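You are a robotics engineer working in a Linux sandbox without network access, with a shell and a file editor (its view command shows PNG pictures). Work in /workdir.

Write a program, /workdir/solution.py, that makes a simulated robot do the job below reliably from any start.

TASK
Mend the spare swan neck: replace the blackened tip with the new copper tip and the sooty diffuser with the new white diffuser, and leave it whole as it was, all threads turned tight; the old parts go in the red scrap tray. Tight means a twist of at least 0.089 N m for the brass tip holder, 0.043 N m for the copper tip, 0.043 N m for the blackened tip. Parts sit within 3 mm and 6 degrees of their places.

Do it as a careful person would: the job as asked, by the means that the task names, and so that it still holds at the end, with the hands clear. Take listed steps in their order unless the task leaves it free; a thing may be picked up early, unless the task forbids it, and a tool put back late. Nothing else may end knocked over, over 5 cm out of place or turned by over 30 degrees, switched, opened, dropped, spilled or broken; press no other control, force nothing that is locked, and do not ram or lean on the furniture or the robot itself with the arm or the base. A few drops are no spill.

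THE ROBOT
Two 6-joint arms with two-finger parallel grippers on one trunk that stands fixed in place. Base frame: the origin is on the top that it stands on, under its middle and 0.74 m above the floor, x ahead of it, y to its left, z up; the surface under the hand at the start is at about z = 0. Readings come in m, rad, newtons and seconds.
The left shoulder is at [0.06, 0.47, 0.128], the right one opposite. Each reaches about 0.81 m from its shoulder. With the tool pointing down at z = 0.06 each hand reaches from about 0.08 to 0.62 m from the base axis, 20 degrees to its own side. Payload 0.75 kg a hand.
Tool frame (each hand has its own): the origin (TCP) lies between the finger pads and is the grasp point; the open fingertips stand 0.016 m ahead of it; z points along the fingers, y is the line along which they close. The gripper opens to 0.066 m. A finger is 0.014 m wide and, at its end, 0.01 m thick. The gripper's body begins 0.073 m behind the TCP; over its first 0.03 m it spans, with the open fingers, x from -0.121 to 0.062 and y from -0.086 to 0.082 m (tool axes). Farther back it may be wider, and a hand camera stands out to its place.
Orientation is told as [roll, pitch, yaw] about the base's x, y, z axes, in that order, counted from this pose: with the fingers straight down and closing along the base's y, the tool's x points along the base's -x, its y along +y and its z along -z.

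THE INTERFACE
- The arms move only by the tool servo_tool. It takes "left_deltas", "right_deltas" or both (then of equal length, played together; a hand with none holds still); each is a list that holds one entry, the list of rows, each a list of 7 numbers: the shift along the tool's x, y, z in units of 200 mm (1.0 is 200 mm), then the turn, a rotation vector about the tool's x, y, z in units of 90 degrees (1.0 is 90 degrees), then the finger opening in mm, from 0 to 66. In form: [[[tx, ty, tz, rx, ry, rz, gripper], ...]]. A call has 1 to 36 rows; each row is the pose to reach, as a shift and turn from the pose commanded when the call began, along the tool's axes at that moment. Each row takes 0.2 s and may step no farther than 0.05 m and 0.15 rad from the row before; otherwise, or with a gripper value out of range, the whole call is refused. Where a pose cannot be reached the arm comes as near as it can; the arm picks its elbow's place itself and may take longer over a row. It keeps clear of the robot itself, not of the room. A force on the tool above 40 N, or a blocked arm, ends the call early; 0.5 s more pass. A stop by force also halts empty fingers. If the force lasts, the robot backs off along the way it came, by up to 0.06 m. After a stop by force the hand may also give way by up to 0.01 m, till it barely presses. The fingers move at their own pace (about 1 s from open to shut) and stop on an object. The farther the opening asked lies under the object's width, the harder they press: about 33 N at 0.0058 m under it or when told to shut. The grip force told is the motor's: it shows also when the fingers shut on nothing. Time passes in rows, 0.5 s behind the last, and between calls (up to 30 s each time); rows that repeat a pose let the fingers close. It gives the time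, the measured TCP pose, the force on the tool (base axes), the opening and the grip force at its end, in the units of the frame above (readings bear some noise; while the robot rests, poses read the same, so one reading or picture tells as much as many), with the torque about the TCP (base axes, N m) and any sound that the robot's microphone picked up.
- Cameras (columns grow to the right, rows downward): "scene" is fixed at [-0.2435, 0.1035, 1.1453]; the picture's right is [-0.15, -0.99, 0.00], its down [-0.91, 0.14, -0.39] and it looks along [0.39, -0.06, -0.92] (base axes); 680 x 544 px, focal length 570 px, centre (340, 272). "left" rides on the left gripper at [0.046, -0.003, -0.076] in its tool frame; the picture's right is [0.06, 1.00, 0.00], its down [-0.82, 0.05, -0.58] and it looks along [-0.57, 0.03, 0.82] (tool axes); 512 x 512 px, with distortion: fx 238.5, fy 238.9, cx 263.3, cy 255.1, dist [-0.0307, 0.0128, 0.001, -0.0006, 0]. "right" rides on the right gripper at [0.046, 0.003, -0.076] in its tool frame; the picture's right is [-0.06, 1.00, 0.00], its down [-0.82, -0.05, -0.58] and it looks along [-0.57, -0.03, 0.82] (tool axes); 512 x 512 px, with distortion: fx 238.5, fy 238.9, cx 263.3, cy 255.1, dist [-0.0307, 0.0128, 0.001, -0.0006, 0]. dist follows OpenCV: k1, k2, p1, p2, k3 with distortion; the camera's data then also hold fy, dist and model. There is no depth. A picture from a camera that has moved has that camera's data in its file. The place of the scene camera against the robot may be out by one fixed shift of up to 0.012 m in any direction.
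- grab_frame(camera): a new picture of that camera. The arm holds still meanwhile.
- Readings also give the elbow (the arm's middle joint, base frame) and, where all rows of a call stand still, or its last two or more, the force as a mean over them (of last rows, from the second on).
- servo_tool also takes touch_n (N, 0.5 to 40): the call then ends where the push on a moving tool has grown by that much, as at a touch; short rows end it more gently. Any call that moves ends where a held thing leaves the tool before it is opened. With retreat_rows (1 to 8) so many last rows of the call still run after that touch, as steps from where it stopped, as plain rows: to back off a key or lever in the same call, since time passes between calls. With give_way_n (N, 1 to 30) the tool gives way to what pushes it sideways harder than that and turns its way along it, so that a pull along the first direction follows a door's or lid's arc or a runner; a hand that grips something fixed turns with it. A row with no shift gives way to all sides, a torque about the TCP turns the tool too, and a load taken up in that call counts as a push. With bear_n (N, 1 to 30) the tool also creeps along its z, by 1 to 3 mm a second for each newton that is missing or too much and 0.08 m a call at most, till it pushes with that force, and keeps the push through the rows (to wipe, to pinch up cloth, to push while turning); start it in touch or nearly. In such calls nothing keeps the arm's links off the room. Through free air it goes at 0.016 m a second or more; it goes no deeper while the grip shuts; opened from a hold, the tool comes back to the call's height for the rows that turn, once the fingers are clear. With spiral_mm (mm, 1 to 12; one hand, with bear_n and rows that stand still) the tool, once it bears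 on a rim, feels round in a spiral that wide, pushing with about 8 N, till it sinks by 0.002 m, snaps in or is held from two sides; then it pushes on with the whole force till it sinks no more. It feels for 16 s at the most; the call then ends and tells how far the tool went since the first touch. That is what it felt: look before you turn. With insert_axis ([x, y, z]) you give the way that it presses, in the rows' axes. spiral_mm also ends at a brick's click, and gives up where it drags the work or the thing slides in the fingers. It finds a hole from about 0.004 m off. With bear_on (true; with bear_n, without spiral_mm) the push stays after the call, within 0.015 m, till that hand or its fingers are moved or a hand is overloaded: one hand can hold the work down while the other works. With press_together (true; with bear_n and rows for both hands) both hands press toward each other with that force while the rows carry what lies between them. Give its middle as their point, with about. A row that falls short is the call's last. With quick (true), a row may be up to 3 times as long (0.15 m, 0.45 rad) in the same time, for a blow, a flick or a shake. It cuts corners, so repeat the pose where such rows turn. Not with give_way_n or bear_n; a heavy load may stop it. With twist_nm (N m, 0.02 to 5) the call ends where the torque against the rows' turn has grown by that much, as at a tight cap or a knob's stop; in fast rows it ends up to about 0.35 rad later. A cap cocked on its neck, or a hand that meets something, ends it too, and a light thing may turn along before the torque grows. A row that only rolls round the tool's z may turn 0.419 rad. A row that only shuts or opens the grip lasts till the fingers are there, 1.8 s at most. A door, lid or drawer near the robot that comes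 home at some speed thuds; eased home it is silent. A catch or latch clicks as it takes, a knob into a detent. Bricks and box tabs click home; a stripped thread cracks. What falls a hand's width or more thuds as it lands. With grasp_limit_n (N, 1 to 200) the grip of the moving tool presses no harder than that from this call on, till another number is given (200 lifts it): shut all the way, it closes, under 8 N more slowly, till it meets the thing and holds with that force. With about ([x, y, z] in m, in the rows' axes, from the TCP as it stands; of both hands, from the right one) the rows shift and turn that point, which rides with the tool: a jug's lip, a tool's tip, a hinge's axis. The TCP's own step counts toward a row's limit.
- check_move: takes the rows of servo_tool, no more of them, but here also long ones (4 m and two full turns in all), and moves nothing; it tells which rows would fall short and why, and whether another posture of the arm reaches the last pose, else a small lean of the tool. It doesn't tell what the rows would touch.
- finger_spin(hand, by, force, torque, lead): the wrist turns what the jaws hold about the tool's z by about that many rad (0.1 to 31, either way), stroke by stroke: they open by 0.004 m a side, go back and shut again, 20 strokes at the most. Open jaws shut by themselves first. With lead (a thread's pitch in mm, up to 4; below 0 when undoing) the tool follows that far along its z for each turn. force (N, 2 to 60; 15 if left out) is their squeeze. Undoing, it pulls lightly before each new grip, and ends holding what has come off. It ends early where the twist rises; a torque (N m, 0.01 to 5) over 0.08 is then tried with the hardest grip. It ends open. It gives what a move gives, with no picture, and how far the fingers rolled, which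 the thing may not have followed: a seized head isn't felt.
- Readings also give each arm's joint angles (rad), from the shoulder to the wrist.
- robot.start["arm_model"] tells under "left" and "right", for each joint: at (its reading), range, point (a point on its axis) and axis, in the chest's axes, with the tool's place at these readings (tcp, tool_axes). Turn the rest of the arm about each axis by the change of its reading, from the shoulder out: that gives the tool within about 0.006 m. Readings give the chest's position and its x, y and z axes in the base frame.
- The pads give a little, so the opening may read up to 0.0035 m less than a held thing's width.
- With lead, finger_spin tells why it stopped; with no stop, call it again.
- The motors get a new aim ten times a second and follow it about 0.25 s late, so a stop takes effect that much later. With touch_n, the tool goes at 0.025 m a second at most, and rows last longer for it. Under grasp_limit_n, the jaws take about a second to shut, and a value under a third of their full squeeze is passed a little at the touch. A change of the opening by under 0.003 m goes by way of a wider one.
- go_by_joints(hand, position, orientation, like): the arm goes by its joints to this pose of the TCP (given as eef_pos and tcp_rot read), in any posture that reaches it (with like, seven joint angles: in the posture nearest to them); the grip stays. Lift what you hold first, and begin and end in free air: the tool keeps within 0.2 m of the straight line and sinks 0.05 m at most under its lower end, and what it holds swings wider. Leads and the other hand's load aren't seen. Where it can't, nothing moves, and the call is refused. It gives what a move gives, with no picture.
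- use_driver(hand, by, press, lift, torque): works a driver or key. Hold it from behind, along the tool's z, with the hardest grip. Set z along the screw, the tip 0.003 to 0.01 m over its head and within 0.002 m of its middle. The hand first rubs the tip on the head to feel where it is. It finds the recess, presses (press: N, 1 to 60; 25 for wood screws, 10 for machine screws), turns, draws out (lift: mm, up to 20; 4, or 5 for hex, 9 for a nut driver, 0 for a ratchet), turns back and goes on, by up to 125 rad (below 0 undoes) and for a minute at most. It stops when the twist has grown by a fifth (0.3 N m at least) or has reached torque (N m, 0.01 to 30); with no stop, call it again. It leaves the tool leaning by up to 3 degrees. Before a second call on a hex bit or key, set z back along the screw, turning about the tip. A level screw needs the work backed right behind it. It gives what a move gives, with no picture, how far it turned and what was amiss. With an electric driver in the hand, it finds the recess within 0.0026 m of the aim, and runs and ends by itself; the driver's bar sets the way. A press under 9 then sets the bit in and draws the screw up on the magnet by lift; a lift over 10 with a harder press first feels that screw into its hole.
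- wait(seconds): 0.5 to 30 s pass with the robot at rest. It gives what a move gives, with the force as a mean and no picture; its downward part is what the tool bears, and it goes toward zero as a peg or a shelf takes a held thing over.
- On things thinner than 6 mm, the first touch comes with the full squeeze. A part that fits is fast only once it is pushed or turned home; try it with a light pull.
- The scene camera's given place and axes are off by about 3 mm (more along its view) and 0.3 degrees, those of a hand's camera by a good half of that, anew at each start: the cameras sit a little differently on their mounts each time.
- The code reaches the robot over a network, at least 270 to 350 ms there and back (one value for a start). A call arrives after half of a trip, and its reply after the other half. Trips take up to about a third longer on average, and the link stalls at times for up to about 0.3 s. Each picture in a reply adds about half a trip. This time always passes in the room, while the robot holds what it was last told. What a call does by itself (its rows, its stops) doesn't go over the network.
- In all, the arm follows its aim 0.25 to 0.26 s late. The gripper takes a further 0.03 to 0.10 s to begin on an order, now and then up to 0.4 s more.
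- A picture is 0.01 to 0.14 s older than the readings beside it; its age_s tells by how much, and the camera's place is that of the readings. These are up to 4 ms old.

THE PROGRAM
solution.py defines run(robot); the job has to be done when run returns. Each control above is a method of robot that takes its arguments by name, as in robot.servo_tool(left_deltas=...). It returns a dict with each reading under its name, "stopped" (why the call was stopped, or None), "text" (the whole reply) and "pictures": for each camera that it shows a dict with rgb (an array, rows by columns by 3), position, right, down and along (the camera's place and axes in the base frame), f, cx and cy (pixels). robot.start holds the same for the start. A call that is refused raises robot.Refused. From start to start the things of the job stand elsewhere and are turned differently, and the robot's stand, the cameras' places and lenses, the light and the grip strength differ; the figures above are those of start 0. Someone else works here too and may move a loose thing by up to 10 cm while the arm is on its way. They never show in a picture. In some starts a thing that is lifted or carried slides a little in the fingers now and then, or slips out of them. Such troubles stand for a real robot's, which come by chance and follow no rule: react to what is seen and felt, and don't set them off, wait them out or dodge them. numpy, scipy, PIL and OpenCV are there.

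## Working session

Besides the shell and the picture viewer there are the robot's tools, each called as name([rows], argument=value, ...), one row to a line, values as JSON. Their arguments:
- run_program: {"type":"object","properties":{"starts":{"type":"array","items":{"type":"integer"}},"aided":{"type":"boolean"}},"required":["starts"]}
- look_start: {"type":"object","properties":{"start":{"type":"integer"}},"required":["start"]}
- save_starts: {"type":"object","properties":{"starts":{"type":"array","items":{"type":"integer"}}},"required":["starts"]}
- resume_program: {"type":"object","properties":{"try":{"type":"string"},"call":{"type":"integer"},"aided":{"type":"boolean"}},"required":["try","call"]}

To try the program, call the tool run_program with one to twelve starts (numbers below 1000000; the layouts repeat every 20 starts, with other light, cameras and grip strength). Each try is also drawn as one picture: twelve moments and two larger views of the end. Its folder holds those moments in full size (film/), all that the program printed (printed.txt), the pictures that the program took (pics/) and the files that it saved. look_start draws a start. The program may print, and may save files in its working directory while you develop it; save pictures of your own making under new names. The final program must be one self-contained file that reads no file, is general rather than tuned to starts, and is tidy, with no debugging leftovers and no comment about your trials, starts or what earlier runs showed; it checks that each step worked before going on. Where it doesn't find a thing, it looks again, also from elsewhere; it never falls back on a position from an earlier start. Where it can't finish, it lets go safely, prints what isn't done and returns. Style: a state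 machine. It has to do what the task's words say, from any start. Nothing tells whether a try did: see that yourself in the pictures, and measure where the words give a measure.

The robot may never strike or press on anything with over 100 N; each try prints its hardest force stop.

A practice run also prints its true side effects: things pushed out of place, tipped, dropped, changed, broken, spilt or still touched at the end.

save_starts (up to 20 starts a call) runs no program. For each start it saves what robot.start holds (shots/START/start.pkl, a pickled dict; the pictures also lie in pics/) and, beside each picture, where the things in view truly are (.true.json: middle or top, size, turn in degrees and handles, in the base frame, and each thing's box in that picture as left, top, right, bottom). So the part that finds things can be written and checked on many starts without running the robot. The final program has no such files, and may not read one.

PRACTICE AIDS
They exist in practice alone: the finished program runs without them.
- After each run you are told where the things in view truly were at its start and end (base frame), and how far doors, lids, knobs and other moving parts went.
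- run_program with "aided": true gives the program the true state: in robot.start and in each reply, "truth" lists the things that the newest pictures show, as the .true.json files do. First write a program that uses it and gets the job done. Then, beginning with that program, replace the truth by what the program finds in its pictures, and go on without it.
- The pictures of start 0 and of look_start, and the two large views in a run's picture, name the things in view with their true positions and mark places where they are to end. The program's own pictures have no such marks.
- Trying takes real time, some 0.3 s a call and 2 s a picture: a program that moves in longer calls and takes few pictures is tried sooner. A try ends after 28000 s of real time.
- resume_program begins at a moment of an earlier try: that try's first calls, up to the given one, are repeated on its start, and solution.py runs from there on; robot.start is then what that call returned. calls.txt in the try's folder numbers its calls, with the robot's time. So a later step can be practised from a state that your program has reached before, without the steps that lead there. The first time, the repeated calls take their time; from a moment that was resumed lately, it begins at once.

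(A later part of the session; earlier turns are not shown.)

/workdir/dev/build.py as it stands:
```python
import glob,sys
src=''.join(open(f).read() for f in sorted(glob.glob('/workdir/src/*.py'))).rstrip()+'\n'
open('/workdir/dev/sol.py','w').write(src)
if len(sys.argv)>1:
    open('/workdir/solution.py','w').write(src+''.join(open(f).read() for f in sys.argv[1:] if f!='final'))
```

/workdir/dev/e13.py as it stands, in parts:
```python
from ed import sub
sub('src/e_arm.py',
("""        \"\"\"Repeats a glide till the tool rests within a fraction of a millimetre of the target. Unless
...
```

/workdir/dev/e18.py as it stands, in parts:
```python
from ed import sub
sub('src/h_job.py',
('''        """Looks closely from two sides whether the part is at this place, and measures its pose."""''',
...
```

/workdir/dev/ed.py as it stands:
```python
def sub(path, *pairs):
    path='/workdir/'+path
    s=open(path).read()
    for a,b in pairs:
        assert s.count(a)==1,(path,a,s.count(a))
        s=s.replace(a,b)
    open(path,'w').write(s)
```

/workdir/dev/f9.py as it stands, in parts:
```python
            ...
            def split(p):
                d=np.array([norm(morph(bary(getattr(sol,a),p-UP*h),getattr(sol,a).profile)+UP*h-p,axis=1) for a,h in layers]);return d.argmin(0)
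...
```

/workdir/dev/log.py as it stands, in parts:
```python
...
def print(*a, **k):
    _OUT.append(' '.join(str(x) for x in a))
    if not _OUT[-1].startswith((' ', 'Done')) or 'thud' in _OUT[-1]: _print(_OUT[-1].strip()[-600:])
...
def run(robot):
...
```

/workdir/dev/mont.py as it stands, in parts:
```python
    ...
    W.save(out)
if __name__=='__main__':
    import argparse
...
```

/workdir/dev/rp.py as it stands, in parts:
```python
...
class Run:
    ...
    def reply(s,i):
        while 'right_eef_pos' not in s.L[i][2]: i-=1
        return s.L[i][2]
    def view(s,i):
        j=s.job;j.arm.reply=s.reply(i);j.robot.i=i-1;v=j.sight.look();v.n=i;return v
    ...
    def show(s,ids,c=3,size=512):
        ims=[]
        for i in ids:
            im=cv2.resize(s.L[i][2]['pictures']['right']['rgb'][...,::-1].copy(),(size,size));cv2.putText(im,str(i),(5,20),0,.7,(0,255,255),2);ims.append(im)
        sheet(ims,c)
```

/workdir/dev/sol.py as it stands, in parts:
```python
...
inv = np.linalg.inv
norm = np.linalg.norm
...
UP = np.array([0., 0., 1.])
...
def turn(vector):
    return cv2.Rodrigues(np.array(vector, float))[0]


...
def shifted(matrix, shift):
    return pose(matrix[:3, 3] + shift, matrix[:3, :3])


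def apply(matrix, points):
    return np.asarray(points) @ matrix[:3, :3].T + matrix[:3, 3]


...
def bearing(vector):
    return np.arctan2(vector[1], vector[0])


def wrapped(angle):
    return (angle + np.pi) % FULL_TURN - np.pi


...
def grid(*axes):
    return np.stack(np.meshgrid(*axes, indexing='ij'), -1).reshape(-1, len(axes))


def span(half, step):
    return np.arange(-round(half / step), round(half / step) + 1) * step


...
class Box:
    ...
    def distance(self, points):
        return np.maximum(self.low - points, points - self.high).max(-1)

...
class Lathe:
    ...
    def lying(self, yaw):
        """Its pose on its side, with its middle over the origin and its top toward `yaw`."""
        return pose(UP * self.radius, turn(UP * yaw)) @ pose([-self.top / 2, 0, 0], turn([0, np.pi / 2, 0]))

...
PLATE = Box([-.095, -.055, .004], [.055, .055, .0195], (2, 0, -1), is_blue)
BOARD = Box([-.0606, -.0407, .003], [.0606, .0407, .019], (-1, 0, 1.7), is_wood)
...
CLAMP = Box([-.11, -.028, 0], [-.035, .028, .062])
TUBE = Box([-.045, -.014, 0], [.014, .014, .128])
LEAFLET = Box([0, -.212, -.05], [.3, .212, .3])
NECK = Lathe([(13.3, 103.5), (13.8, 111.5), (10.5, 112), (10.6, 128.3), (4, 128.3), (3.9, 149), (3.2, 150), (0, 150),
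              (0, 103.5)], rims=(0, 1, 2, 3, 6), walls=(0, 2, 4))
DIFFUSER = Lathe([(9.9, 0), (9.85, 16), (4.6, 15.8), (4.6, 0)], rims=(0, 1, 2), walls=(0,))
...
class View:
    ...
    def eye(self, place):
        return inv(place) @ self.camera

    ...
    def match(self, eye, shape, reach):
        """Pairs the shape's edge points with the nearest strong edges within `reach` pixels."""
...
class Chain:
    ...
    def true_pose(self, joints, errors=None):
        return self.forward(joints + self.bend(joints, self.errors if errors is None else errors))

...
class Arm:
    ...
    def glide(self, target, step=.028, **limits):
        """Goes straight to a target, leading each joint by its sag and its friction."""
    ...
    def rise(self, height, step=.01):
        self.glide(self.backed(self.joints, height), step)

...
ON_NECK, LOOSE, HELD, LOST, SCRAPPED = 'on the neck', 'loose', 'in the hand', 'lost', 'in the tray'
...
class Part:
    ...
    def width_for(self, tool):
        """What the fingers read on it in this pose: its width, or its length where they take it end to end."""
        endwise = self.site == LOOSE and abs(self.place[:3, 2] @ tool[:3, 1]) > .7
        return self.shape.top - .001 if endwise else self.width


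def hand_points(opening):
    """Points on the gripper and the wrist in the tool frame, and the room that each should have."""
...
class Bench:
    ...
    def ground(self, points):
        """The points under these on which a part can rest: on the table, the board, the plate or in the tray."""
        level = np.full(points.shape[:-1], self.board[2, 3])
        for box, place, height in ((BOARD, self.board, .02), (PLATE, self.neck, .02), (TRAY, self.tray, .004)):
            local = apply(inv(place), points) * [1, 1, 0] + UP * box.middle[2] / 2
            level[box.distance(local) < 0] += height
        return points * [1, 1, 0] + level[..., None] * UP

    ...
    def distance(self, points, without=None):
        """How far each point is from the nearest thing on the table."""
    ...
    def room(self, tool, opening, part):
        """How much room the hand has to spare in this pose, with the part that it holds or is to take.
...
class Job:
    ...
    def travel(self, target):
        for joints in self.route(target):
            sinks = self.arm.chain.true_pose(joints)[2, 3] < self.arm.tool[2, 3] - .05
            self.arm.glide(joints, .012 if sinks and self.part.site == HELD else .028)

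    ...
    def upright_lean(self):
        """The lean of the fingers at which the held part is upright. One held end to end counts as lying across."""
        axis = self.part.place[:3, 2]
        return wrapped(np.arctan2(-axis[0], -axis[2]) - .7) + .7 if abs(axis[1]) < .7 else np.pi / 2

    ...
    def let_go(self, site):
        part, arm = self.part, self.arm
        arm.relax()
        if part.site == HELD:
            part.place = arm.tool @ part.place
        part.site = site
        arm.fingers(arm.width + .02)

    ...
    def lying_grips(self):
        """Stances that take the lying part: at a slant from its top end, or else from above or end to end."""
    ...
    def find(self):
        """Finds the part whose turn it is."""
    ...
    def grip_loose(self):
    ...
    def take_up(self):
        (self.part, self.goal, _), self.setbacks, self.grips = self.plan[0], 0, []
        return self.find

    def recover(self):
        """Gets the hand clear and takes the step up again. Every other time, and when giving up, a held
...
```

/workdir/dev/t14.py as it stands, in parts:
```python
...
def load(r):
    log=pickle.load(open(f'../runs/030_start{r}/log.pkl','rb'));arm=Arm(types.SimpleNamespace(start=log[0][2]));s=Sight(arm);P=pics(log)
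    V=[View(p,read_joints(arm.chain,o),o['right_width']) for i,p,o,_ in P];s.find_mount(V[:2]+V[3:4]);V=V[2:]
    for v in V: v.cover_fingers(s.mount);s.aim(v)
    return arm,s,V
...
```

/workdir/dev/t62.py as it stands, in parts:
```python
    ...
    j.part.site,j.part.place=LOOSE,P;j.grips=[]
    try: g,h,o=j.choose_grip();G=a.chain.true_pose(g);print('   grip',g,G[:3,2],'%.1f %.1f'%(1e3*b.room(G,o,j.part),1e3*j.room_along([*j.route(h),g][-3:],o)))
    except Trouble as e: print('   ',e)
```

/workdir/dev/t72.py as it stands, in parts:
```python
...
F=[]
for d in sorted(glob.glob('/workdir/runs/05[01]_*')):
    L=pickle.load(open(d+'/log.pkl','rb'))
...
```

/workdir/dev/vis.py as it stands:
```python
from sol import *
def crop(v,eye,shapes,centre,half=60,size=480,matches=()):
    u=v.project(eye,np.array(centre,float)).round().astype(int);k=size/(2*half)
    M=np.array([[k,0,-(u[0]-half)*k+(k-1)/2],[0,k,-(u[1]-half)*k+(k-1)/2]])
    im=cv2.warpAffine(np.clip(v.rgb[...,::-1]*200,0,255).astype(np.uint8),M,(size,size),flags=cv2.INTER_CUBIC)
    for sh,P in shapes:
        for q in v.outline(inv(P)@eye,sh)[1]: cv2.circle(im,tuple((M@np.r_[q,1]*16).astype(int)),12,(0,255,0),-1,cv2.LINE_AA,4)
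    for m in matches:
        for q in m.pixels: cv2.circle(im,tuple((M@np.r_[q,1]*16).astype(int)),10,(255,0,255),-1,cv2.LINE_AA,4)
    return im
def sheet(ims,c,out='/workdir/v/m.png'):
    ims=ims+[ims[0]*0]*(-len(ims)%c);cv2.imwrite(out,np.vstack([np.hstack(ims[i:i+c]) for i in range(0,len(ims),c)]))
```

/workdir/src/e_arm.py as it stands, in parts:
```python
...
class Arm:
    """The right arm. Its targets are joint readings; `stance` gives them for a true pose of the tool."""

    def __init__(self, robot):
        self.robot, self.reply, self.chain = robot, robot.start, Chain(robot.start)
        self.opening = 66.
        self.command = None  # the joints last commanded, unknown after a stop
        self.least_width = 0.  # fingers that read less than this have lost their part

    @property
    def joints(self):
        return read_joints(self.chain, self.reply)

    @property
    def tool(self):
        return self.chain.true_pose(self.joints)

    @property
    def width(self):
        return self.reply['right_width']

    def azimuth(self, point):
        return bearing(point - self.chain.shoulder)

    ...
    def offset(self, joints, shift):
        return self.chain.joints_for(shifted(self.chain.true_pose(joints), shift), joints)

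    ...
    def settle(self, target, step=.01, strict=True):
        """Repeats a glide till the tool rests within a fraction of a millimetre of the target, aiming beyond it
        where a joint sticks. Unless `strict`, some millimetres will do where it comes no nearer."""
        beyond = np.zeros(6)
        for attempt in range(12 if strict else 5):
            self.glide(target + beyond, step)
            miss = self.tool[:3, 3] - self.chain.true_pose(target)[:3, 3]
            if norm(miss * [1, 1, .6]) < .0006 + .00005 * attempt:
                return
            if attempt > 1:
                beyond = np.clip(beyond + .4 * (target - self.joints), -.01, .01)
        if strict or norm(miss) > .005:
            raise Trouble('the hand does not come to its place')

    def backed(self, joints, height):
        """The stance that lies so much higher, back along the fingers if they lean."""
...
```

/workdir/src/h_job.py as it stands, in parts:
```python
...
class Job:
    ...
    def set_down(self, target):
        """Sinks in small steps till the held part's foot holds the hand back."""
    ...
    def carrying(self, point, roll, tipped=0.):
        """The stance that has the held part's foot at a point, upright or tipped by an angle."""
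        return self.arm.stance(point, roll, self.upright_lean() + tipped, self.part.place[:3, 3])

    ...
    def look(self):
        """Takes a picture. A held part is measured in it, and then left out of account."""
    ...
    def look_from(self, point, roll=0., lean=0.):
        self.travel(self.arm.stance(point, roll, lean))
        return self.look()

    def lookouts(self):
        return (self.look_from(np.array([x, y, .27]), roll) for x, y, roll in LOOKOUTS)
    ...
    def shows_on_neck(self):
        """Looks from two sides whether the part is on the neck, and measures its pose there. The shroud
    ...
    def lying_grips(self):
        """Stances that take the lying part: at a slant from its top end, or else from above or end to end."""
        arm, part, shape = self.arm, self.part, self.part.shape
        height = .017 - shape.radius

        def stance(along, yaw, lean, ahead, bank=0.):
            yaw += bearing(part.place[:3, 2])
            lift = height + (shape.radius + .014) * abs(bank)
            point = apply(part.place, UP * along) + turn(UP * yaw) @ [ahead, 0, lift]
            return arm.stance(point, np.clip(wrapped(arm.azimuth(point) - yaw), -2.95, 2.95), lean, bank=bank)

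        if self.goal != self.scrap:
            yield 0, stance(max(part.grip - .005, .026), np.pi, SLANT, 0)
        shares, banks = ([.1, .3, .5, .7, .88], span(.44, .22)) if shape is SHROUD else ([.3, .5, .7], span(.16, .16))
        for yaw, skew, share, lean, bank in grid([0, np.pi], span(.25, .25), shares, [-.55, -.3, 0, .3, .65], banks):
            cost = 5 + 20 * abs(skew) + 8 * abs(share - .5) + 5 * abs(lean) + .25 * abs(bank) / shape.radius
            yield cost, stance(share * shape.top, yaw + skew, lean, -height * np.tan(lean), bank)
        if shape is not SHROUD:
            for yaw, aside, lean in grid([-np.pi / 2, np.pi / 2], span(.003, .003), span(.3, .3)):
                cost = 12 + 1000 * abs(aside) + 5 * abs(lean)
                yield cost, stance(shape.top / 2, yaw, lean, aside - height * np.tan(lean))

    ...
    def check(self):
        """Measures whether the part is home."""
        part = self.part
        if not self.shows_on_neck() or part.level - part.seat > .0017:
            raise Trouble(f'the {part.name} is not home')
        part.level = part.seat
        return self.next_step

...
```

```bash
cd /workdir/dev; python3 - <<'E'
from ed import sub
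sub('src/e_arm.py',
("""    def azimuth(self, point):""", """    @property
    def propped(self):
        \"\"\"Whether the hand, or what it holds, presses down on something.\"\"\"
        return self.reply['right_ft_force'][2] > 7

    def azimuth(self, point):"""),
("""        where a joint sticks. Unless `strict`, some millimetres will do where it comes no nearer.\"\"\"
""", """        where a joint sticks. Unless `strict`, some millimetres will do, and it keeps clear of what it meets.\"\"\"
"""),
("""            if norm(miss * [1, 1, .6]) < .0006 + .00005 * attempt:
                return
            if attempt > 1:
""", """            if norm(miss * [1, 1, .6]) < .0006 + .00005 * attempt:
                return
            if self.propped and miss[2] > 0:
                if strict or miss[2] > .005:
                    break
                target, beyond = self.offset(target, UP * (miss[2] + .0005)), np.zeros(6)
            elif attempt > 1:
"""))
sub('src/h_job.py',
("""        self.look()
        self.set_down(self.carrying(spot, roll, tipped))
""", """        if not arm.propped:  # or else the part has slid in the fingers and is down already
            self.look()
            self.set_down(self.carrying(spot, roll, tipped))
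"""))
E
python3 build.py; python3 - <<'E'
from rp import *
r=Run('060_start1277')
ims=[]
for who,ns,cams,sh,P,share,mount in r.F:
    if who=='shows_on_neck' and ns[-1] in (262,274):
        for n,cam in zip(ns,cams):
            v=r.view(n);v.camera=cam
            m=v.match(v.eye(P),DIFFUSER,1.5);print(n,m.share(v.eye(P)),np.round(cam[:3,3]*1000))
            ims.append(crop(v,v.eye(P),[(DIFFUSER,np.eye(4))],[0,0,.008],40,400))
sheet(ims,2)
E
```

```text
258 0.6875 [187. -70. 265.]
262 0.34234234234234234 [ 264. -108.  263.]
270 0.7927927927927928 [188. -67. 266.]
274 0.6936936936936937 [ 264. -110.  264.]
```

View /workdir/v/m.png

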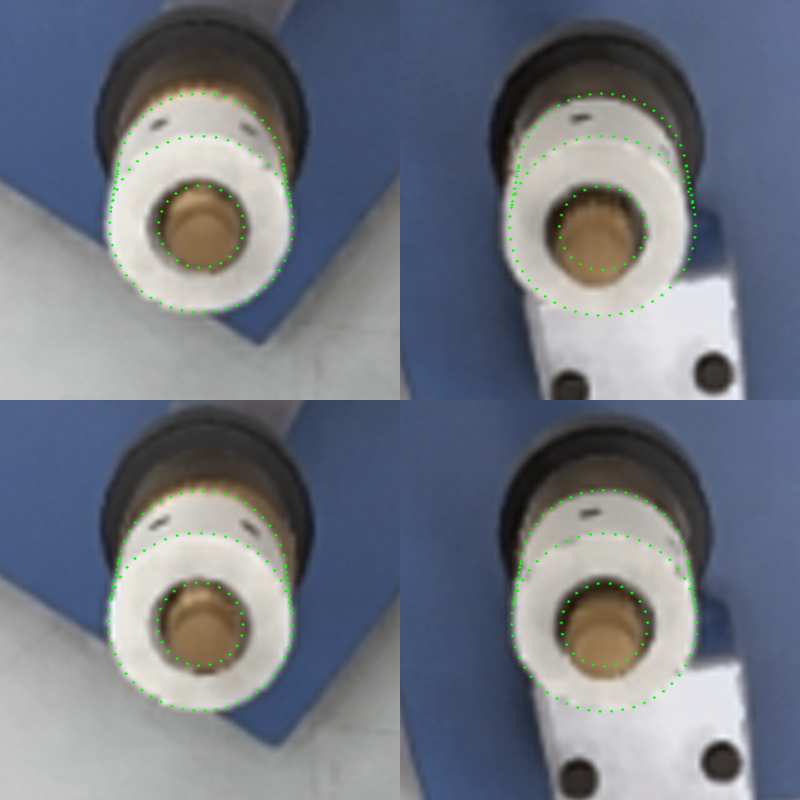

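```bash
cd /workdir/dev; python3 - <<'E'
from ed import sub
sub('src/h_job.py',
("""        \"\"\"Measures whether the part is home.\"\"\"
        part = self.part
        if not self.shows_on_neck() or part.level - part.seat > .0017:
""", """        \"\"\"Measures whether the part is home, a second time where it seems not to be.\"\"\"
        part = self.part
        if not any(self.shows_on_neck() and part.level - part.seat < .0017 for _ in range(2)):
"""))
E
cat x3.py; cd ..; grep -n "get at" -B14 runs/057_start1109/detail.txt | head -60 | cut -c1-220
```

```text
# drop harness: opens the fingers for a moment in mid-carry
_HAZ = globals().get('HAZARD', .007)
_rows0, _DROPS = Arm.rows, {}
def _rows(s, path):
    import sys
    rows = _rows0(s, path); job = _J[0]; part = job.part; key = (len(job.plan), part.name)
    if sys._getframe(1).f_code.co_name == 'play' and part.site == HELD and len(path) > 7 and _DROPS.get(key, 0) < 1 + (part is job.bench.shroud):
        rng = np.random.default_rng(int(s.reply['clock'] * 1000)); hits = np.flatnonzero(rng.random(len(path) - 5) < _HAZ)
        if len(hits):
            _DROPS[key] = _DROPS.get(key, 0) + 1
            for r in rows[0][hits[0]:hits[0] + 4]: r[6] = part.width * 1000 + 12
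            print('DROP [%d] %s at %s' % (len(_LOG), part.name, (s.chain.true_pose(path[hits[0] + 2]) @ part.place)[:3, 3] * 1000))
    return rows
Arm.rows = _rows
90-  [258] t=615 -> grip_loose  tool [ 261.1 -530.5  139.7] w 0.0501 brass[ 266 -523   13]/-106/0
91-    grip 1 [-0.29, -0.21, 2.57, 0.06, 0.75, -1.04] z [-0.0, 0.0, -1.0] room 6.4
92-    grip_loose [262] at [ 261.5 -530.7   -5. ] moved [1.  0.1 0. ] tilt [-0.4  0.1] share 0.88
93-  [265] t=626 -> lift  tool [ 261.3 -531.4   17.8] w 0.0137 brass[ 266 -524   13]/-106/0
94-    look [268] at [ 260.1 -531.2   20.8] moved [-0.1 -0.   0.6] tilt [ 0.1 -0.2] share 0.91
95-  [268] t=631 -> deliver  tool [ 259.8 -531.6   43.1] w 0.0137 
96-DROP [270] tip holder at [ 177.7 -130.2  219.5]
97-      [270] heard: thud
98-mount: the part has slipped out of the fingers
99-  [273] t=648 -> find  tool [168.4 -88.5 258.5] w 0.0261 brass[209 -86  29]/-109/93
100-    shows_on_neck [282] at [166.  -86.8 138.8] moved [ 0.  -2.2 -4.7] tilt [0. 0.] share 0.21
101-    candidates [285] [([211.0, -104.0, 24.0], [0.3, 1.0, 0.0]), ([215.0, -79.0, 24.0], [-0.2, -1.0, -0.0]), ([208.0, -104.0, 24.0], [0.4, 0.9, 0.0])]
102-    refine [291] at [ 208.6 -103.1   23.6] moved [-2.4  1.3 -0.4] axis [35.1 93.6  2.6] share 0.94
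103-  [291] t=698 -> grip_loose  tool [214.3 -92.2 190. ] w 0.0502 brass[209 -86  29]/-109/93
104:grip_loose: the hand cannot get at the tip holder
105-  [294] t=708 -> find  tool [214.6 -92.4 210. ] w 0.0620 brass[209 -86  29]/-109/93
106-    refine [302] at [ 209.1 -103.3   22.7] moved [ 0.5 -0.1 -0.9] axis [35.2 93.5  5.1] share 0.93
107-  [302] t=725 -> grip_loose  tool [213.7 -90.6 191. ] w 0.0502 brass[209 -86  29]/-109/93
108:grip_loose: the hand cannot get at the tip holder
109-  [305] t=735 -> find  tool [213.5 -91.1 210.2] w 0.0620 brass[209 -86  29]/-109/93
110-    refine [313] at [ 208.6 -103.1   22.9] moved [-0.5  0.1  0.2] axis [36.2 93.   5.9] share 0.93
111-  [313] t=752 -> grip_loose  tool [214.4 -91.1 189.2] w 0.0500 brass[209 -86  29]/-109/93
112:grip_loose: the hand cannot get at the tip holder
113-  [316] t=761 -> find  tool [214.1 -91.8 209.3] w 0.0618 brass[209 -86  29]/-109/93
114-    refine [324] at [ 209.4 -103.3   23.6] moved [ 0.8 -0.2  0.7] axis [32.2 94.4  7.2] share 0.92
115-  [324] t=778 -> grip_loose  tool [213.5 -91.2 190.6] w 0.0501 brass[209 -86  29]/-109/93
116:grip_loose: the hand cannot get at the tip holder
117-  [327] t=787 -> find  tool [213.2 -91.3 209.8] w 0.0622 brass[209 -86  29]/-109/93
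118-    refine [335] at [ 208.7 -103.2   23.5] moved [-0.8  0.1 -0.1] axis [36.7 92.8  7.2] share 0.91
119-  [335] t=805 -> grip_loose  tool [214.1 -90.5 191.6] w 0.0501 brass[209 -86  29]/-109/93
120:grip_loose: the hand cannot get at the tip holder
121-  [338] t=814 -> find  tool [214.3 -91.5 211.6] w 0.0621 brass[209 -86  29]/-109/93
122-    refine [346] at [ 208.8 -103.2   22.9] moved [ 0.1 -0.1 -0.6] axis [35.  93.5  6.5] share 0.95
123-  [346] t=831 -> grip_loose  tool [213.2 -92.5 189.3] w 0.0501 brass[209 -86  29]/-109/93
124:grip_loose: the hand cannot get at the tip holder
125-  [349] t=841 -> find  tool [213.4 -92.4 209.2] w 0.0617 brass[209 -86  29]/-109/93
126-    refine [357] at [ 209.1 -102.9   22.9] moved [ 0.3  0.4 -0. ] axis [34.1 93.7  7.7] share 0.92
127-  [357] t=858 -> grip_loose  tool [213.5 -91.3 190.1] w 0.0496 brass[209 -86  29]/-109/93
128:grip_loose: the hand cannot get at the tip holder
129-  [360] t=867 -> find  tool [213.5 -91.6 210.7] w 0.0620 brass[209 -86  29]/-109/93
130-    refine [368] at [ 209.3 -102.9   23.2] moved [ 0.2 -0.   0.3] axis [33.  94.1  8. ] share 0.92
131-  [368] t=884 -> grip_loose  tool [213.7 -90.7 189.8] w 0.0499 brass[209 -86  29]/-109/93
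132:grip_loose: the hand cannot get at the tip holder
133-  [371] t=893 -> find  tool [213.6 -91.3 210.2] w 0.0621 brass[209 -86  29]/-109/93
134-    refine [379] at [ 208.9 -103.    23.4] moved [-0.4 -0.2  0.1] axis [34.6 93.4  8.3] share 0.93
135-  [379] t=910 -> grip_loose  tool [214.1 -90.4 191.7] w 0.0501 brass[209 -86  29]/-109/93
136:grip_loose: the hand cannot get at the tip holder
137-  [382] t=920 -> find  tool [214.6 -90.6 211.8] w 0.0620 brass[209 -86  29]/-109/93
138-    refine [390] at [ 208.7 -102.9   22.8] moved [-0.2  0.1 -0.5] axis [36.  93.   7.9] share 0.94
139-  [390] t=937 -> grip_loose  tool [213.8 -91.2 188.9] w 0.0499 brass[209 -86  29]/-109/93
140:grip_loose: the hand cannot get at the tip holder
141-  [393] t=947 -> find  tool [213.7 -91.6 210.2] w 0.0618 brass[209 -86  29]/-109/93
142-    refine [401] at [ 208.9 -103.1   22.9] moved [ 0.2 -0.2  0.1] axis [32.7 94.2  8. ] share 0.94
143-  [401] t=965 -> grip_loose  tool [213.5 -91.6 190.1] w 0.0499 brass[209 -86  29]/-109/93
144:grip_loose: the hand cannot get at the tip holder
145-  [404] t=974 -> find  tool [213.7 -91.1 210.6] w 0.0620 brass[209 -86  29]/-109/93
146-    refine [412] at [ 209.5 -103.4   23.1] moved [ 0.6 -0.2  0.2] axis [30.1 95.   8.2] share 0.89
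147-  [412] t=992 -> grip_loose  tool [213.7 -90.4 190. ] w 0.0499 brass[209 -86  29]/-109/93
148:grip_loose: the hand cannot get at the tip holder
```

```bash
cd /workdir/dev; python3 build.py; cat > t74.py <<'E'
from rp import *
import pickle
def restore(r,name,k):
    job=r.job;b=job.bench;a=job.arm
    snap=pickle.load(open(f'/workdir/runs/{name}/snap.pkl','rb'))
    parts, b.leaflet, b.scrap_area, b.neck, b.board, b.tray, a.chain.errors, job.sight.mount, left, a.opening, a.command, a.least_width, nm = pickle.loads(snap[k])
    for part,(site,place,level) in zip(b.parts,parts): part.site,part.place,part.level=site,place,level
    job.plan=job.plan[len(job.plan)-left:];job.surveyed=True;job.part,job.goal,_=job.plan[0];a.reply=r.reply(k)
    return job
if __name__=='__main__':
    name='057_start1109';r=Run(name);job=restore(r,name,291);part=job.part;arm=job.arm;b=job.bench
    print(b.neck[:3,3],np.degrees(bearing(b.neck[:3,0])),b.leaflet[:3,3],apply(inv(b.neck),part.place[:3,3]),inv(b.neck)[:3,:3]@part.place[:3,2])
    out=[]
    for cost,grip in job.lying_grips():
        tool=arm.chain.true_pose(grip);o=part.width_for(tool)+.016
        pts,need=hand_points(o);P=apply(tool,pts)
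        g={n:(box.distance(apply(inv(pl),P))-need).min()*1000 for n,box,pl in (('plate',PLATE,b.neck),('clamp',CLAMP,b.neck),('tube',TUBE,b.neck),('neck',NECK.bounds,b.neck),('leaf',LEAFLET,b.leaflet),('board',BOARD,b.board))}
        out.append((b.room(tool,o,part)*1000,cost,grip,tool[:3,2],g))
    for o in sorted(out,key=lambda o:-o[0])[:14]: print('%.1f %.1f'%o[:2],o[2],o[3],{k:round(v) for k,v in o[4].items() if v<15})
    r.show([285,291],2)
E
python3 t74.py
```

```text
[ 0.17 -0.09 -0.  ] -112.99697621364061 [ 0.36 -0.1   0.  ] [-0.    0.04  0.03] [-1.   -0.04  0.03]
-8.8 19.9 [ 0.98  0.11  2.3   1.24  0.42 -1.45] [-0.06  0.62 -0.79] {'plate': -1, 'tube': -9, 'neck': -9}
-10.6 18.2 [ 0.99  0.12  2.28  1.23  0.42 -1.43] [-0.06  0.62 -0.79] {'plate': -1, 'tube': -11, 'neck': -10}
-10.7 14.8 [ 1.06  0.09  2.34  1.27  0.24 -1.51] [ 0.07  0.6  -0.8 ] {'plate': -2, 'tube': -10, 'neck': -11}
-11.2 19.4 [1.   0.12 2.23 0.93 0.47 2.01] [-0.08  0.53 -0.84] {'plate': -1, 'tube': -11, 'neck': -11, 'board': 10}
-11.7 16.5 [1.03 0.36 1.78 0.4  1.06 1.22] [-0.28  0.1  -0.96] {'plate': -2, 'clamp': 6, 'tube': -12, 'neck': -10}
-12.6 13.2 [ 1.07  0.1   2.32  1.24  0.24 -1.49] [ 0.07  0.6  -0.8 ] {'plate': -2, 'tube': -13, 'neck': -12}
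-13.0 19.9 [ 0.99  0.13  2.26  1.22  0.42 -1.42] [-0.06  0.62 -0.79] {'plate': -1, 'clamp': 10, 'tube': -13, 'neck': -13}
-13.1 13.5 [1.04 0.36 1.78 0.4  1.06 1.23] [-0.28  0.1  -0.96] {'plate': -2, 'clamp': 3, 'tube': -12, 'neck': -13}
-13.2 14.3 [1.09 0.1  2.27 0.74 0.29 2.16] [ 0.06  0.52 -0.85] {'plate': -3, 'tube': -13, 'neck': -13, 'board': 9}
-13.2 17.8 [1.01 0.13 2.21 0.92 0.47 2.03] [-0.08  0.53 -0.84] {'plate': -1, 'tube': -13, 'neck': -13, 'board': 10}
-13.9 14.3 [1.03 0.11 2.25 0.91 0.4  2.12] [-0.03  0.54 -0.84] {'plate': -1, 'tube': -14, 'neck': -14, 'board': 7}
-14.7 14.8 [ 1.08  0.07  2.36  1.33  0.2  -1.26] [ 0.09  0.61 -0.79] {'plate': -1, 'tube': -15, 'neck': -14}
-15.2 9.3 [1.12 0.09 2.28 0.61 0.24 2.39] [ 0.1   0.51 -0.85] {'plate': -3, 'tube': -15, 'neck': -15, 'board': 9}
-15.5 12.8 [1.09 0.11 2.25 0.73 0.3  2.18] [ 0.06  0.52 -0.85] {'plate': -2, 'clamp': 15, 'tube': -16, 'neck': -15, 'board': 9}
```

View /workdir/v/m.png

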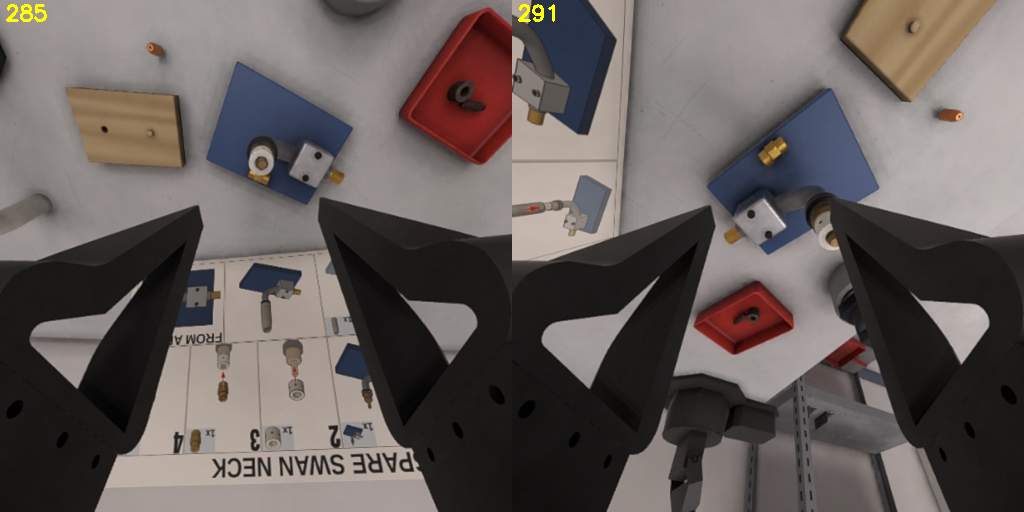

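```bash
cd /workdir/dev; nproc; cat > t75.py <<'E'
from t74 import *
import glob,collections
from multiprocessing import Pool
def extra(job):
    arm, part, shape = job.arm, job.part, job.part.shape
    height = .017 - shape.radius
    def stance(along, yaw, lean, ahead, bank=0.):
        yaw += bearing(part.place[:3, 2])
        lift = height + (shape.radius + .014) * abs(bank)
        point = apply(part.place, UP * along) + turn(UP * yaw) @ [ahead, 0, lift]
        return arm.stance(point, np.clip(wrapped(arm.azimuth(point) - yaw), -2.95, 2.95), lean, bank=bank)
    for yaw, lean in grid([-np.pi/2,np.pi/2],[-.8,-.6,.6,.8,1.0]):
        yield ('end',lean), stance(shape.top/2,yaw,lean,-height*np.tan(lean))
    for yaw,skew,lean,bank in grid([0,np.pi],span(.25,.25),[-.8,.9],span(.16,.16)):
        yield ('lean',lean), stance(shape.top/2,yaw+skew,lean,-height*np.tan(lean),bank)
    for yaw,skew,lean,bank in grid([0,np.pi],span(.25,.25),[-.55,-.3,0,.3,.65],[-.32,.32]):
        yield ('bank',.32), stance(shape.top/2,yaw+skew,lean,-height*np.tan(lean),bank)
    for yaw,skew,lean,bank in grid([0,np.pi],[-.5,.5],[-.55,-.3,0,.3,.65],span(.16,.16)):
        yield ('skew',.5), stance(shape.top/2,yaw+skew,lean,-height*np.tan(lean),bank)
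def ok(job,grip):
    tool=job.arm.chain.true_pose(grip)
    return abs(grip[3])<1.3 and grip[4]>.2 and abs(grip[5])<3 and job.bench.room(tool,job.part.width_for(tool)+.016,job.part)>-.005
def one(d):
    name=d.split('/')[-1];r=Run(name);snap=pickle.load(open(d+'/snap.pkl','rb'))
    k=[k for k in snap if pickle.loads(snap[k])[8]==3][0]
    job=restore(r,name,k);b=job.bench;rng=np.random.default_rng(k);res=[]
    for t in range(24):
        part=job.part=[b.holder,b.new_tip][t%2];old=part.site,part.place
        while 1:
            p=b.neck[:3,3]+np.r_[rng.uniform(-.1,.1,2),0];P=shifted(part.shape.lying(rng.uniform(0,6.3)),b.ground(p[None])[0])
            H=apply(P,part.shape.hull);g=b.ground(H)[:,2]
            if np.ptp(g)<.001 and CLAMP.distance(apply(inv(b.neck),H)).min()>0 and b.distance(H+UP*.03,part).min()>-.02: break
        part.site,part.place=LOOSE,P
        base=any(ok(job,g) for c,g in job.lying_grips())
        res.append((base,norm((p-b.neck[:3,3])[:2]),set() if base else {tag for tag,g in extra(job) if ok(job,g)}))
        part.site,part.place=old
    return res
if __name__=='__main__':
    R=sum(Pool(4).map(one,sorted(glob.glob('/workdir/runs/05[01]_*'))[:20]),[])
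    for a,b in ((0,.03),(.03,.05),(.05,.07),(.07,.1),(.1,.2)):
        S=[r for r in R if a<=r[1]<b];print(a,b,len(S),'base',sum(r[0] for r in S),'extra',sum(bool(r[2]) for r in S),dict(collections.Counter((str(t[0]),float(t[1])) for r in S for t in r[2])))
E
OMP_NUM_THREADS=1 timeout 560 python3 t75.py
```

```text
2
0 0.03 50 base 7 extra 11 {('lean', 0.9): 3, ('lean', -0.8): 1, ('end', -0.8): 3, ('end', 1.0): 3, ('end', 0.8): 2, ('end', -0.6): 1, ('bank', 0.32): 4, ('skew', 0.5): 1}
0.03 0.05 60 base 39 extra 11 {('end', -0.8): 5, ('end', 0.8): 5, ('bank', 0.32): 5, ('skew', 0.5): 4, ('end', -0.6): 8, ('end', 1.0): 2, ('lean', 0.9): 3, ('lean', -0.8): 2}
0.05 0.07 11 base 7 extra 4 {('end', -0.6): 1, ('skew', 0.5): 2, ('lean', 0.9): 1, ('bank', 0.32): 1, ('end', 0.6): 1}
0.07 0.1 227 base 182 extra 13 {('end', -0.8): 1, ('end', 0.8): 1, ('end', 1.0): 4, ('end', -0.6): 2, ('end', 0.6): 2, ('bank', 0.32): 7, ('skew', 0.5): 6}
0.1 0.2 132 base 127 extra 2 {('bank', 0.32): 1, ('skew', 0.5): 2}
```

```bash
cd /workdir/dev; python3 - <<'E'
from t75 import *
name='057_start1109';r=Run(name);job=restore(r,name,291)
for tag,g in extra(job):
    tool=job.arm.chain.true_pose(g);room=job.bench.room(tool,job.part.width_for(tool)+.016,job.part)*1000
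    if room>-6: print(tag,g,tool[:3,2],round(room,1),ok(job,g))
E
sed -n 1,40p x6.py
```

```text
('end', np.float64(-0.6)) [0.91 0.44 1.74 0.67 1.21 0.98] [-0.53  0.2  -0.83] -2.2 True
('end', np.float64(0.8)) [ 0.83  0.52  1.7   0.81  1.33 -2.29] [-0.67  0.25 -0.7 ] -1.2 True
('lean', np.float64(0.9)) [ 0.94  0.14  2.44  2.06  0.54 -2.29] [-0.01  0.79 -0.61] -5.3 False
('bank', 0.32) [ 0.92  0.16  2.24  1.24  0.59 -1.4 ] [-0.18  0.63 -0.76] -5.9 False
('skew', 0.5) [ 0.92  0.18  2.19  1.11  0.63 -1.57] [-0.21  0.58 -0.79] -4.1 True

RESUME = ('051_start668', 245)
def main(job):
    b = job.bench; a = job.arm
    job.plan = job.plan[1:2] if job.plan[0][0] is not b.holder else job.plan[:1]
    job.take_up(); job.find(); job.grip_loose(); job.lift()
    spot = b.ground(np.array([[.36, -.5, 0]]))[0]
    job.travel(job.carrying(spot + UP * .03, 0, .8)); a.glide(job.carrying(spot + UP * .008, 0, .8), .003)
    job.let_go(LOST); a.rise(.05)
    job.survey = job.take_up; job.run()
```

```bash
cd /workdir/dev; python3 - <<'E'
from ed import sub
sub('src/h_job.py',("span(.003, .003), span(.3, .3)):","span(.003, .003), span(.6, .3)):"))
E
printf "\nRESUME = ('057_start1109', 291)\n" > x7.py; cd ..; python3 dev/build.py dev/log.py dev/x7.py
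```

```text
(no output)
```

resume_program(try="057_start1109", call=291, aided=true)

```text
start 1109: the program ran to its end; ended at 1357 s after 325 calls; force stops 0; side effects: none; picture: runs/061_start1109/film.png
truly, at the start (base frame, m): swan neck holder middle [0.174, -0.059, 0.075], turned -112.0 degrees; white diffuser middle [0.167, -0.218, 0.028], turned -91.0 degrees; copper tip middle [0.088, -0.199, 0.015], turned 81.0 degrees; nickel gas shroud middle [0.164, -0.084, 0.154], turned -112.0 degrees; blackened tip middle [0.164, -0.084, 0.179], turned -112.0 degrees; red scrap tray top [0.112, 0.154, 0.004], turned -112.0 degrees; spares board middle [0.166, -0.246, 0.013], turned -91.0 degrees; neck leaflet middle [0.448, -0.074, 0.133], turned -81.0 degrees
truly, at the end (base frame, m): swan neck holder middle [0.174, -0.06, 0.075], turned -112.0 degrees; copper tip middle [0.164, -0.084, 0.179], turned -141.0 degrees; nickel gas shroud middle [0.164, -0.084, 0.154], turned -113.0 degrees; blackened tip middle [0.118, 0.164, 0.009], turned -6.0 degrees; sooty diffuser middle [0.104, 0.141, 0.012], turned -99.0 degrees; red scrap tray top [0.112, 0.157, 0.004], turned -112.0 degrees; spares board middle [0.166, -0.246, 0.013], turned -91.0 degrees; neck leaflet middle [0.448, -0.074, 0.133], turned -81.0 degrees
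grip_loose: the tip holder has moved
cpu 45 calls 617 pics 108
```

```bash
cd /workdir; head -36 runs/061_start1109/detail.txt | cut -c1-200
```

```text
    grip 1 [0.91, 0.44, 1.74, 0.67, 1.21, 0.98] z [-0.53, 0.2, -0.83] room -2.2
    grip_loose [297] at [ 211.1 -108.    23.5] moved [-0.  -4.  -3.7] tilt [20.1 53.6] share 0.22
grip_loose: the tip holder has moved
  [301] t=715 -> find  tool [ 250.3 -106.4  149.3] w 0.0529 brass[ 186 -170   13]/44/0
    refine [309] at [218.6 -93.5  22.4] moved [10.   9.7 -1.2] axis [38.7 92.2  2.4] share 0.29
    candidates [312] [([187.0, -175.0, -4.0], [0.0, -0.0, 1.0]), ([188.0, -167.0, 4.0], [0.1, -1.0, -0.0]), ([214.0, 24.0, 4.0], [-0.2, -1.0, -0.0])]
    refine [318] at [ 187.8 -175.4   -3.4] moved [ 0.4 -0.5  0.5] axis [  0.  -0. 100.] share 0.71
  [318] t=756 -> grip_loose  tool [ 187.8 -174.5  189.3] w 0.0498 brass[ 186 -170   13]/44/0
    grip 1 [1.16, 0.13, 2.16, 0.06, 0.84, 0.12] z [-0.0, -0.0, -1.0] room -2.4
    grip_loose [324] at [ 187.8 -174.7   -3.4] moved [-0.1  0.7  0. ] tilt [-0. -0.] share 0.79
  [326] t=773 -> lift  tool [ 190.2 -170.9   20.5] w 0.0149 brass[ 187 -171   13]/44/0
    look [329] at [ 188.  -175.2   20. ] moved [ 0.4 -0.  -0.1] tilt [-0.1  0.3] share 0.85
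    look [329] at [ 187.9 -175.3   46.2] moved [0.1 0.  0.2] tilt [ 0.1 -0.3] share 0.60
  [329] t=778 -> deliver  tool [ 190.  -171.5   44. ] w 0.0147 
    look [333] at [ 259.5 -529.8   16.2] moved [ 0.1 -0.  -0.1] tilt [0.  0.2] share 0.81
    look [333] at [ 259.2 -529.6   42.3] moved [-0.2  0.   0.2] tilt [-0.  -0.2] share 0.60
    set_down [28.8, 28.5, 26.9, 26.2, 24.3, 23.1, 21.8, 21.6, 21.1] [-4.2, -0.1, 20.8]
    park [346] at [ 260.7 -530.3   -5.5] moved [-1.1 -0.2  0. ] tilt [-0.4  0.2] share 0.93
  [346] t=807 -> find  tool [ 264.9 -531.2   50.9] w 0.0340 brass[ 266 -523   13]/-41/0
    refine [354] at [ 259.9 -530.5   -4.8] moved [-0.7 -0.3  0.7] axis [ -0.7   0.4 100. ] share 0.75
  [354] t=825 -> grip_loose  tool [ 260.9 -530.8  140.2] w 0.0498 brass[ 266 -523   13]/-41/0
    grip 1 [-0.29, -0.21, 2.57, 0.06, 0.75, 1.04] z [-0.0, 0.0, -1.0] room 6.6
    grip_loose [360] at [ 261.1 -529.9   -4.8] moved [0.9 0.9 0. ] tilt [-0.4  0.2] share 0.82
  [363] t=846 -> lift  tool [ 261.1 -529.7   17.6] w 0.0136 brass[ 266 -523   13]/-45/0
    look [366] at [ 260.1 -529.7   20.7] moved [ 0.1 -0.   0. ] tilt [0.2 0.5] share 0.89
    look [366] at [ 260.1 -529.3   46.7] moved [-0.1  0.   0.3] tilt [-0.2 -0.5] share 0.48
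  [366] t=851 -> deliver  tool [ 260.1 -529.3   43.1] w 0.0136 
    look [370] at [167.2 -88.8 215.6] moved [-0.1 -0.   0.3] tilt [0.3 0.5] share 0.70
    look [370] at [167.4 -88.6 241.4] moved [-0.1  0.   0.1] tilt [-0.3 -0.5] share 0.52
    look [374] at [168.1 -88.4 156.3] moved [-0.1 -0.   0.1] tilt [0.1 0.2] share 0.67
    look [374] at [168.2 -88.2 182.1] moved [-0.2  0.   0.3] tilt [-0.1 -0.2] share 0.49
    track_neck [374] at [168.2 -87.9  -3. ] moved [-0.2  0.3 -0. ] tilt [0. 0.] share 0.74
    look [378] at [168.  -88.  150.8] moved [-0.1 -0.   0.2] tilt [0. 0.] share 0.65
    look [378] at [168.1 -87.9 176.7] moved [-0.3  0.   0.2] tilt [-0. -0.] share 0.49
    track_neck [378] at [167.9 -87.9  -3. ] moved [ 0.1 -0.2  0. ] tilt [0. 0.] share 0.73
    lower left 0.4 calls 1 [False]
```

```bash
cd /workdir/dev; cat > x8.py <<'E'

RESUME = ('051_start668', 245)
def main(job):
    b = job.bench; a = job.arm
    job.plan = job.plan[1:2] if job.plan[0][0] is not b.holder else job.plan[:1]
    job.take_up(); job.find(); job.grip_loose(); job.lift()
    all_grips = job.lying_grips
    for which in (0, 4, 15, 19):
        spot = b.ground(np.array([[.36, -.45, 0]]))[0]
        tipped = -job.upright_lean() + .0 if abs(job.upright_lean()) > .8 else .8
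        job.travel(job.carrying(spot + UP * .03, 0, tipped)); a.glide(job.carrying(spot + UP * .011, 0, tipped), .003)
        job.let_go(LOST); a.rise(.05); job.setbacks = 1
        job.lying_grips = lambda: [list(all_grips())[-30:][which + 5]]
        try:
            job.find(); job.grip_loose(); job.lift(); print('held', which, job.part.place[:3, 3] * 1000, job.part.place[:3, 2])
        except Trouble as t:
            print('trouble', which, t); job.lying_grips = all_grips; job.recover(); job.find(); job.grip_loose(); job.lift()
    job.lying_grips = all_grips
    job.survey = job.deliver; job.goal = job.park; job.run()
E
cd ..; python3 dev/build.py dev/log.py dev/x8.py
```

```text
(no output)
```

resume_program(try="051_start668", call=245, aided=true)

```text
start 668: the program ran to its end; ended at 632 s after 23 calls; force stops 1, the hardest at 40 N; side effects: tn holder is still touched; tn nozzle is still touched; picture: runs/062_start668/film.png
truly, at the start (base frame, m): swan neck holder middle [0.188, -0.036, 0.075], turned -65.0 degrees; white diffuser middle [0.158, -0.193, 0.028], turned -94.0 degrees; nickel gas shroud middle [0.199, -0.06, 0.154], turned -65.0 degrees; red scrap tray top [0.13, 0.143, 0.004], turned -92.0 degrees; spares board middle [0.156, -0.221, 0.013], turned -94.0 degrees; neck leaflet middle [0.454, -0.046, 0.133], turned -85.0 degrees
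truly, at the end (base frame, m): swan neck holder middle [0.188, -0.036, 0.075], turned -65.0 degrees; white diffuser middle [0.199, -0.061, 0.136], turned -128.0 degrees; brass tip holder middle [0.366, -0.46, 0.051], turned -91.0 degrees; nickel gas shroud middle [0.274, -0.426, 0.043], turned -125.0 degrees; blackened tip middle [0.128, 0.154, 0.009], turned -6.0 degrees; sooty diffuser middle [0.128, 0.124, 0.012], turned -52.0 degrees; red scrap tray top [0.13, 0.145, 0.004], turned -92.0 degrees; spares board middle [0.156, -0.221, 0.013], turned -94.0 degrees; neck leaflet middle [0.454, -0.046, 0.133], turned -85.0 degrees
        ~~~~~~~^^^^^^^^^^^^^^^^^^^^^^^^^^^^^^^^^^^^^^^^^^^^^^^^^
  File "solution.py", line 734, in glide
    return self.play(path if limits else path + [path[-1]] * 2 + [target - sag], **limits)
           ~~~~~~~~~^^^^^^^^^^^^^^^^^^^^^^^^^^^^^^^^^^^^^^^^^^^^^^^^^^^^^^^^^^^^^^^^^^^^^^
  File "solution.py", line 715, in play
    raise Trouble(f'the arm was held up ({stop or "out of reach"})')
<run_path>.Trouble: the arm was held up (stopped in row 10 (right hand): the force on the tool passed its limit at 40 N (the readings are from after the stop); the commanded pose is now the measured one)
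cpu 4 calls 269 pics 59
```

```bash
cd /workdir; sed -i 's/\[\[.36, -.45, 0\]\]/[[.39, -.56, 0]]/' dev/x8.py; python3 dev/build.py dev/log.py dev/x8.py
```

```text
(no output)
```

resume_program(try="051_start668", call=245, aided=true)

```text
start 668: the program ran to its end; ended at 1014 s after 174 calls; force stops 1, the hardest at 41 N; side effects: none; picture: runs/063_start668/film.png
truly, at the start (base frame, m): swan neck holder middle [0.188, -0.036, 0.075], turned -65.0 degrees; white diffuser middle [0.158, -0.193, 0.028], turned -94.0 degrees; nickel gas shroud middle [0.199, -0.06, 0.154], turned -65.0 degrees; red scrap tray top [0.13, 0.143, 0.004], turned -92.0 degrees; spares board middle [0.156, -0.221, 0.013], turned -94.0 degrees; neck leaflet middle [0.454, -0.046, 0.133], turned -85.0 degrees
truly, at the end (base frame, m): swan neck holder middle [0.188, -0.036, 0.075], turned -65.0 degrees; white diffuser middle [0.199, -0.061, 0.136], turned -128.0 degrees; brass tip holder middle [0.443, -0.586, 0.014], turned -177.0 degrees; nickel gas shroud middle [0.271, -0.428, 0.042], turned -124.0 degrees; blackened tip middle [0.128, 0.154, 0.009], turned -6.0 degrees; sooty diffuser middle [0.128, 0.124, 0.012], turned -52.0 degrees; red scrap tray top [0.13, 0.145, 0.004], turned -92.0 degrees; spares board middle [0.156, -0.221, 0.013], turned -94.0 degrees
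held 0 [-3.3  9.4 15. ] [-0. -1.  0.]
trouble 4 the hand cannot get at the tip holder
trouble 15 the arm was held up (stopped in row 7 (right hand): the force on the tool passed its limit at 41 N (the readings are from after the stop); the commanded pose is now the measured one)
^^^^^^^^^^^^^^^
  File "solution.py", line 1028, in travel
    self.arm.glide(joints, .012 if sinks and self.part.site == HELD else .028)
    ~~~~~~~~~~~~~~^^^^^^^^^^^^^^^^^^^^^^^^^^^^^^^^^^^^^^^^^^^^^^^^^^^^^^^^^^^^
  File "solution.py", line 734, in glide
    return self.play(path if limits else path + [path[-1]] * 2 + [target - sag], **limits)
           ~~~~~~~~~^^^^^^^^^^^^^^^^^^^^^^^^^^^^^^^^^^^^^^^^^^^^^^^^^^^^^^^^^^^^^^^^^^^^^^
  File "solution.py", line 713, in play
    raise Slipped('the part has slipped out of the fingers')
<run_path>.Slipped: the part has slipped out of the fingers
cpu 47 calls 420 pics 85
```

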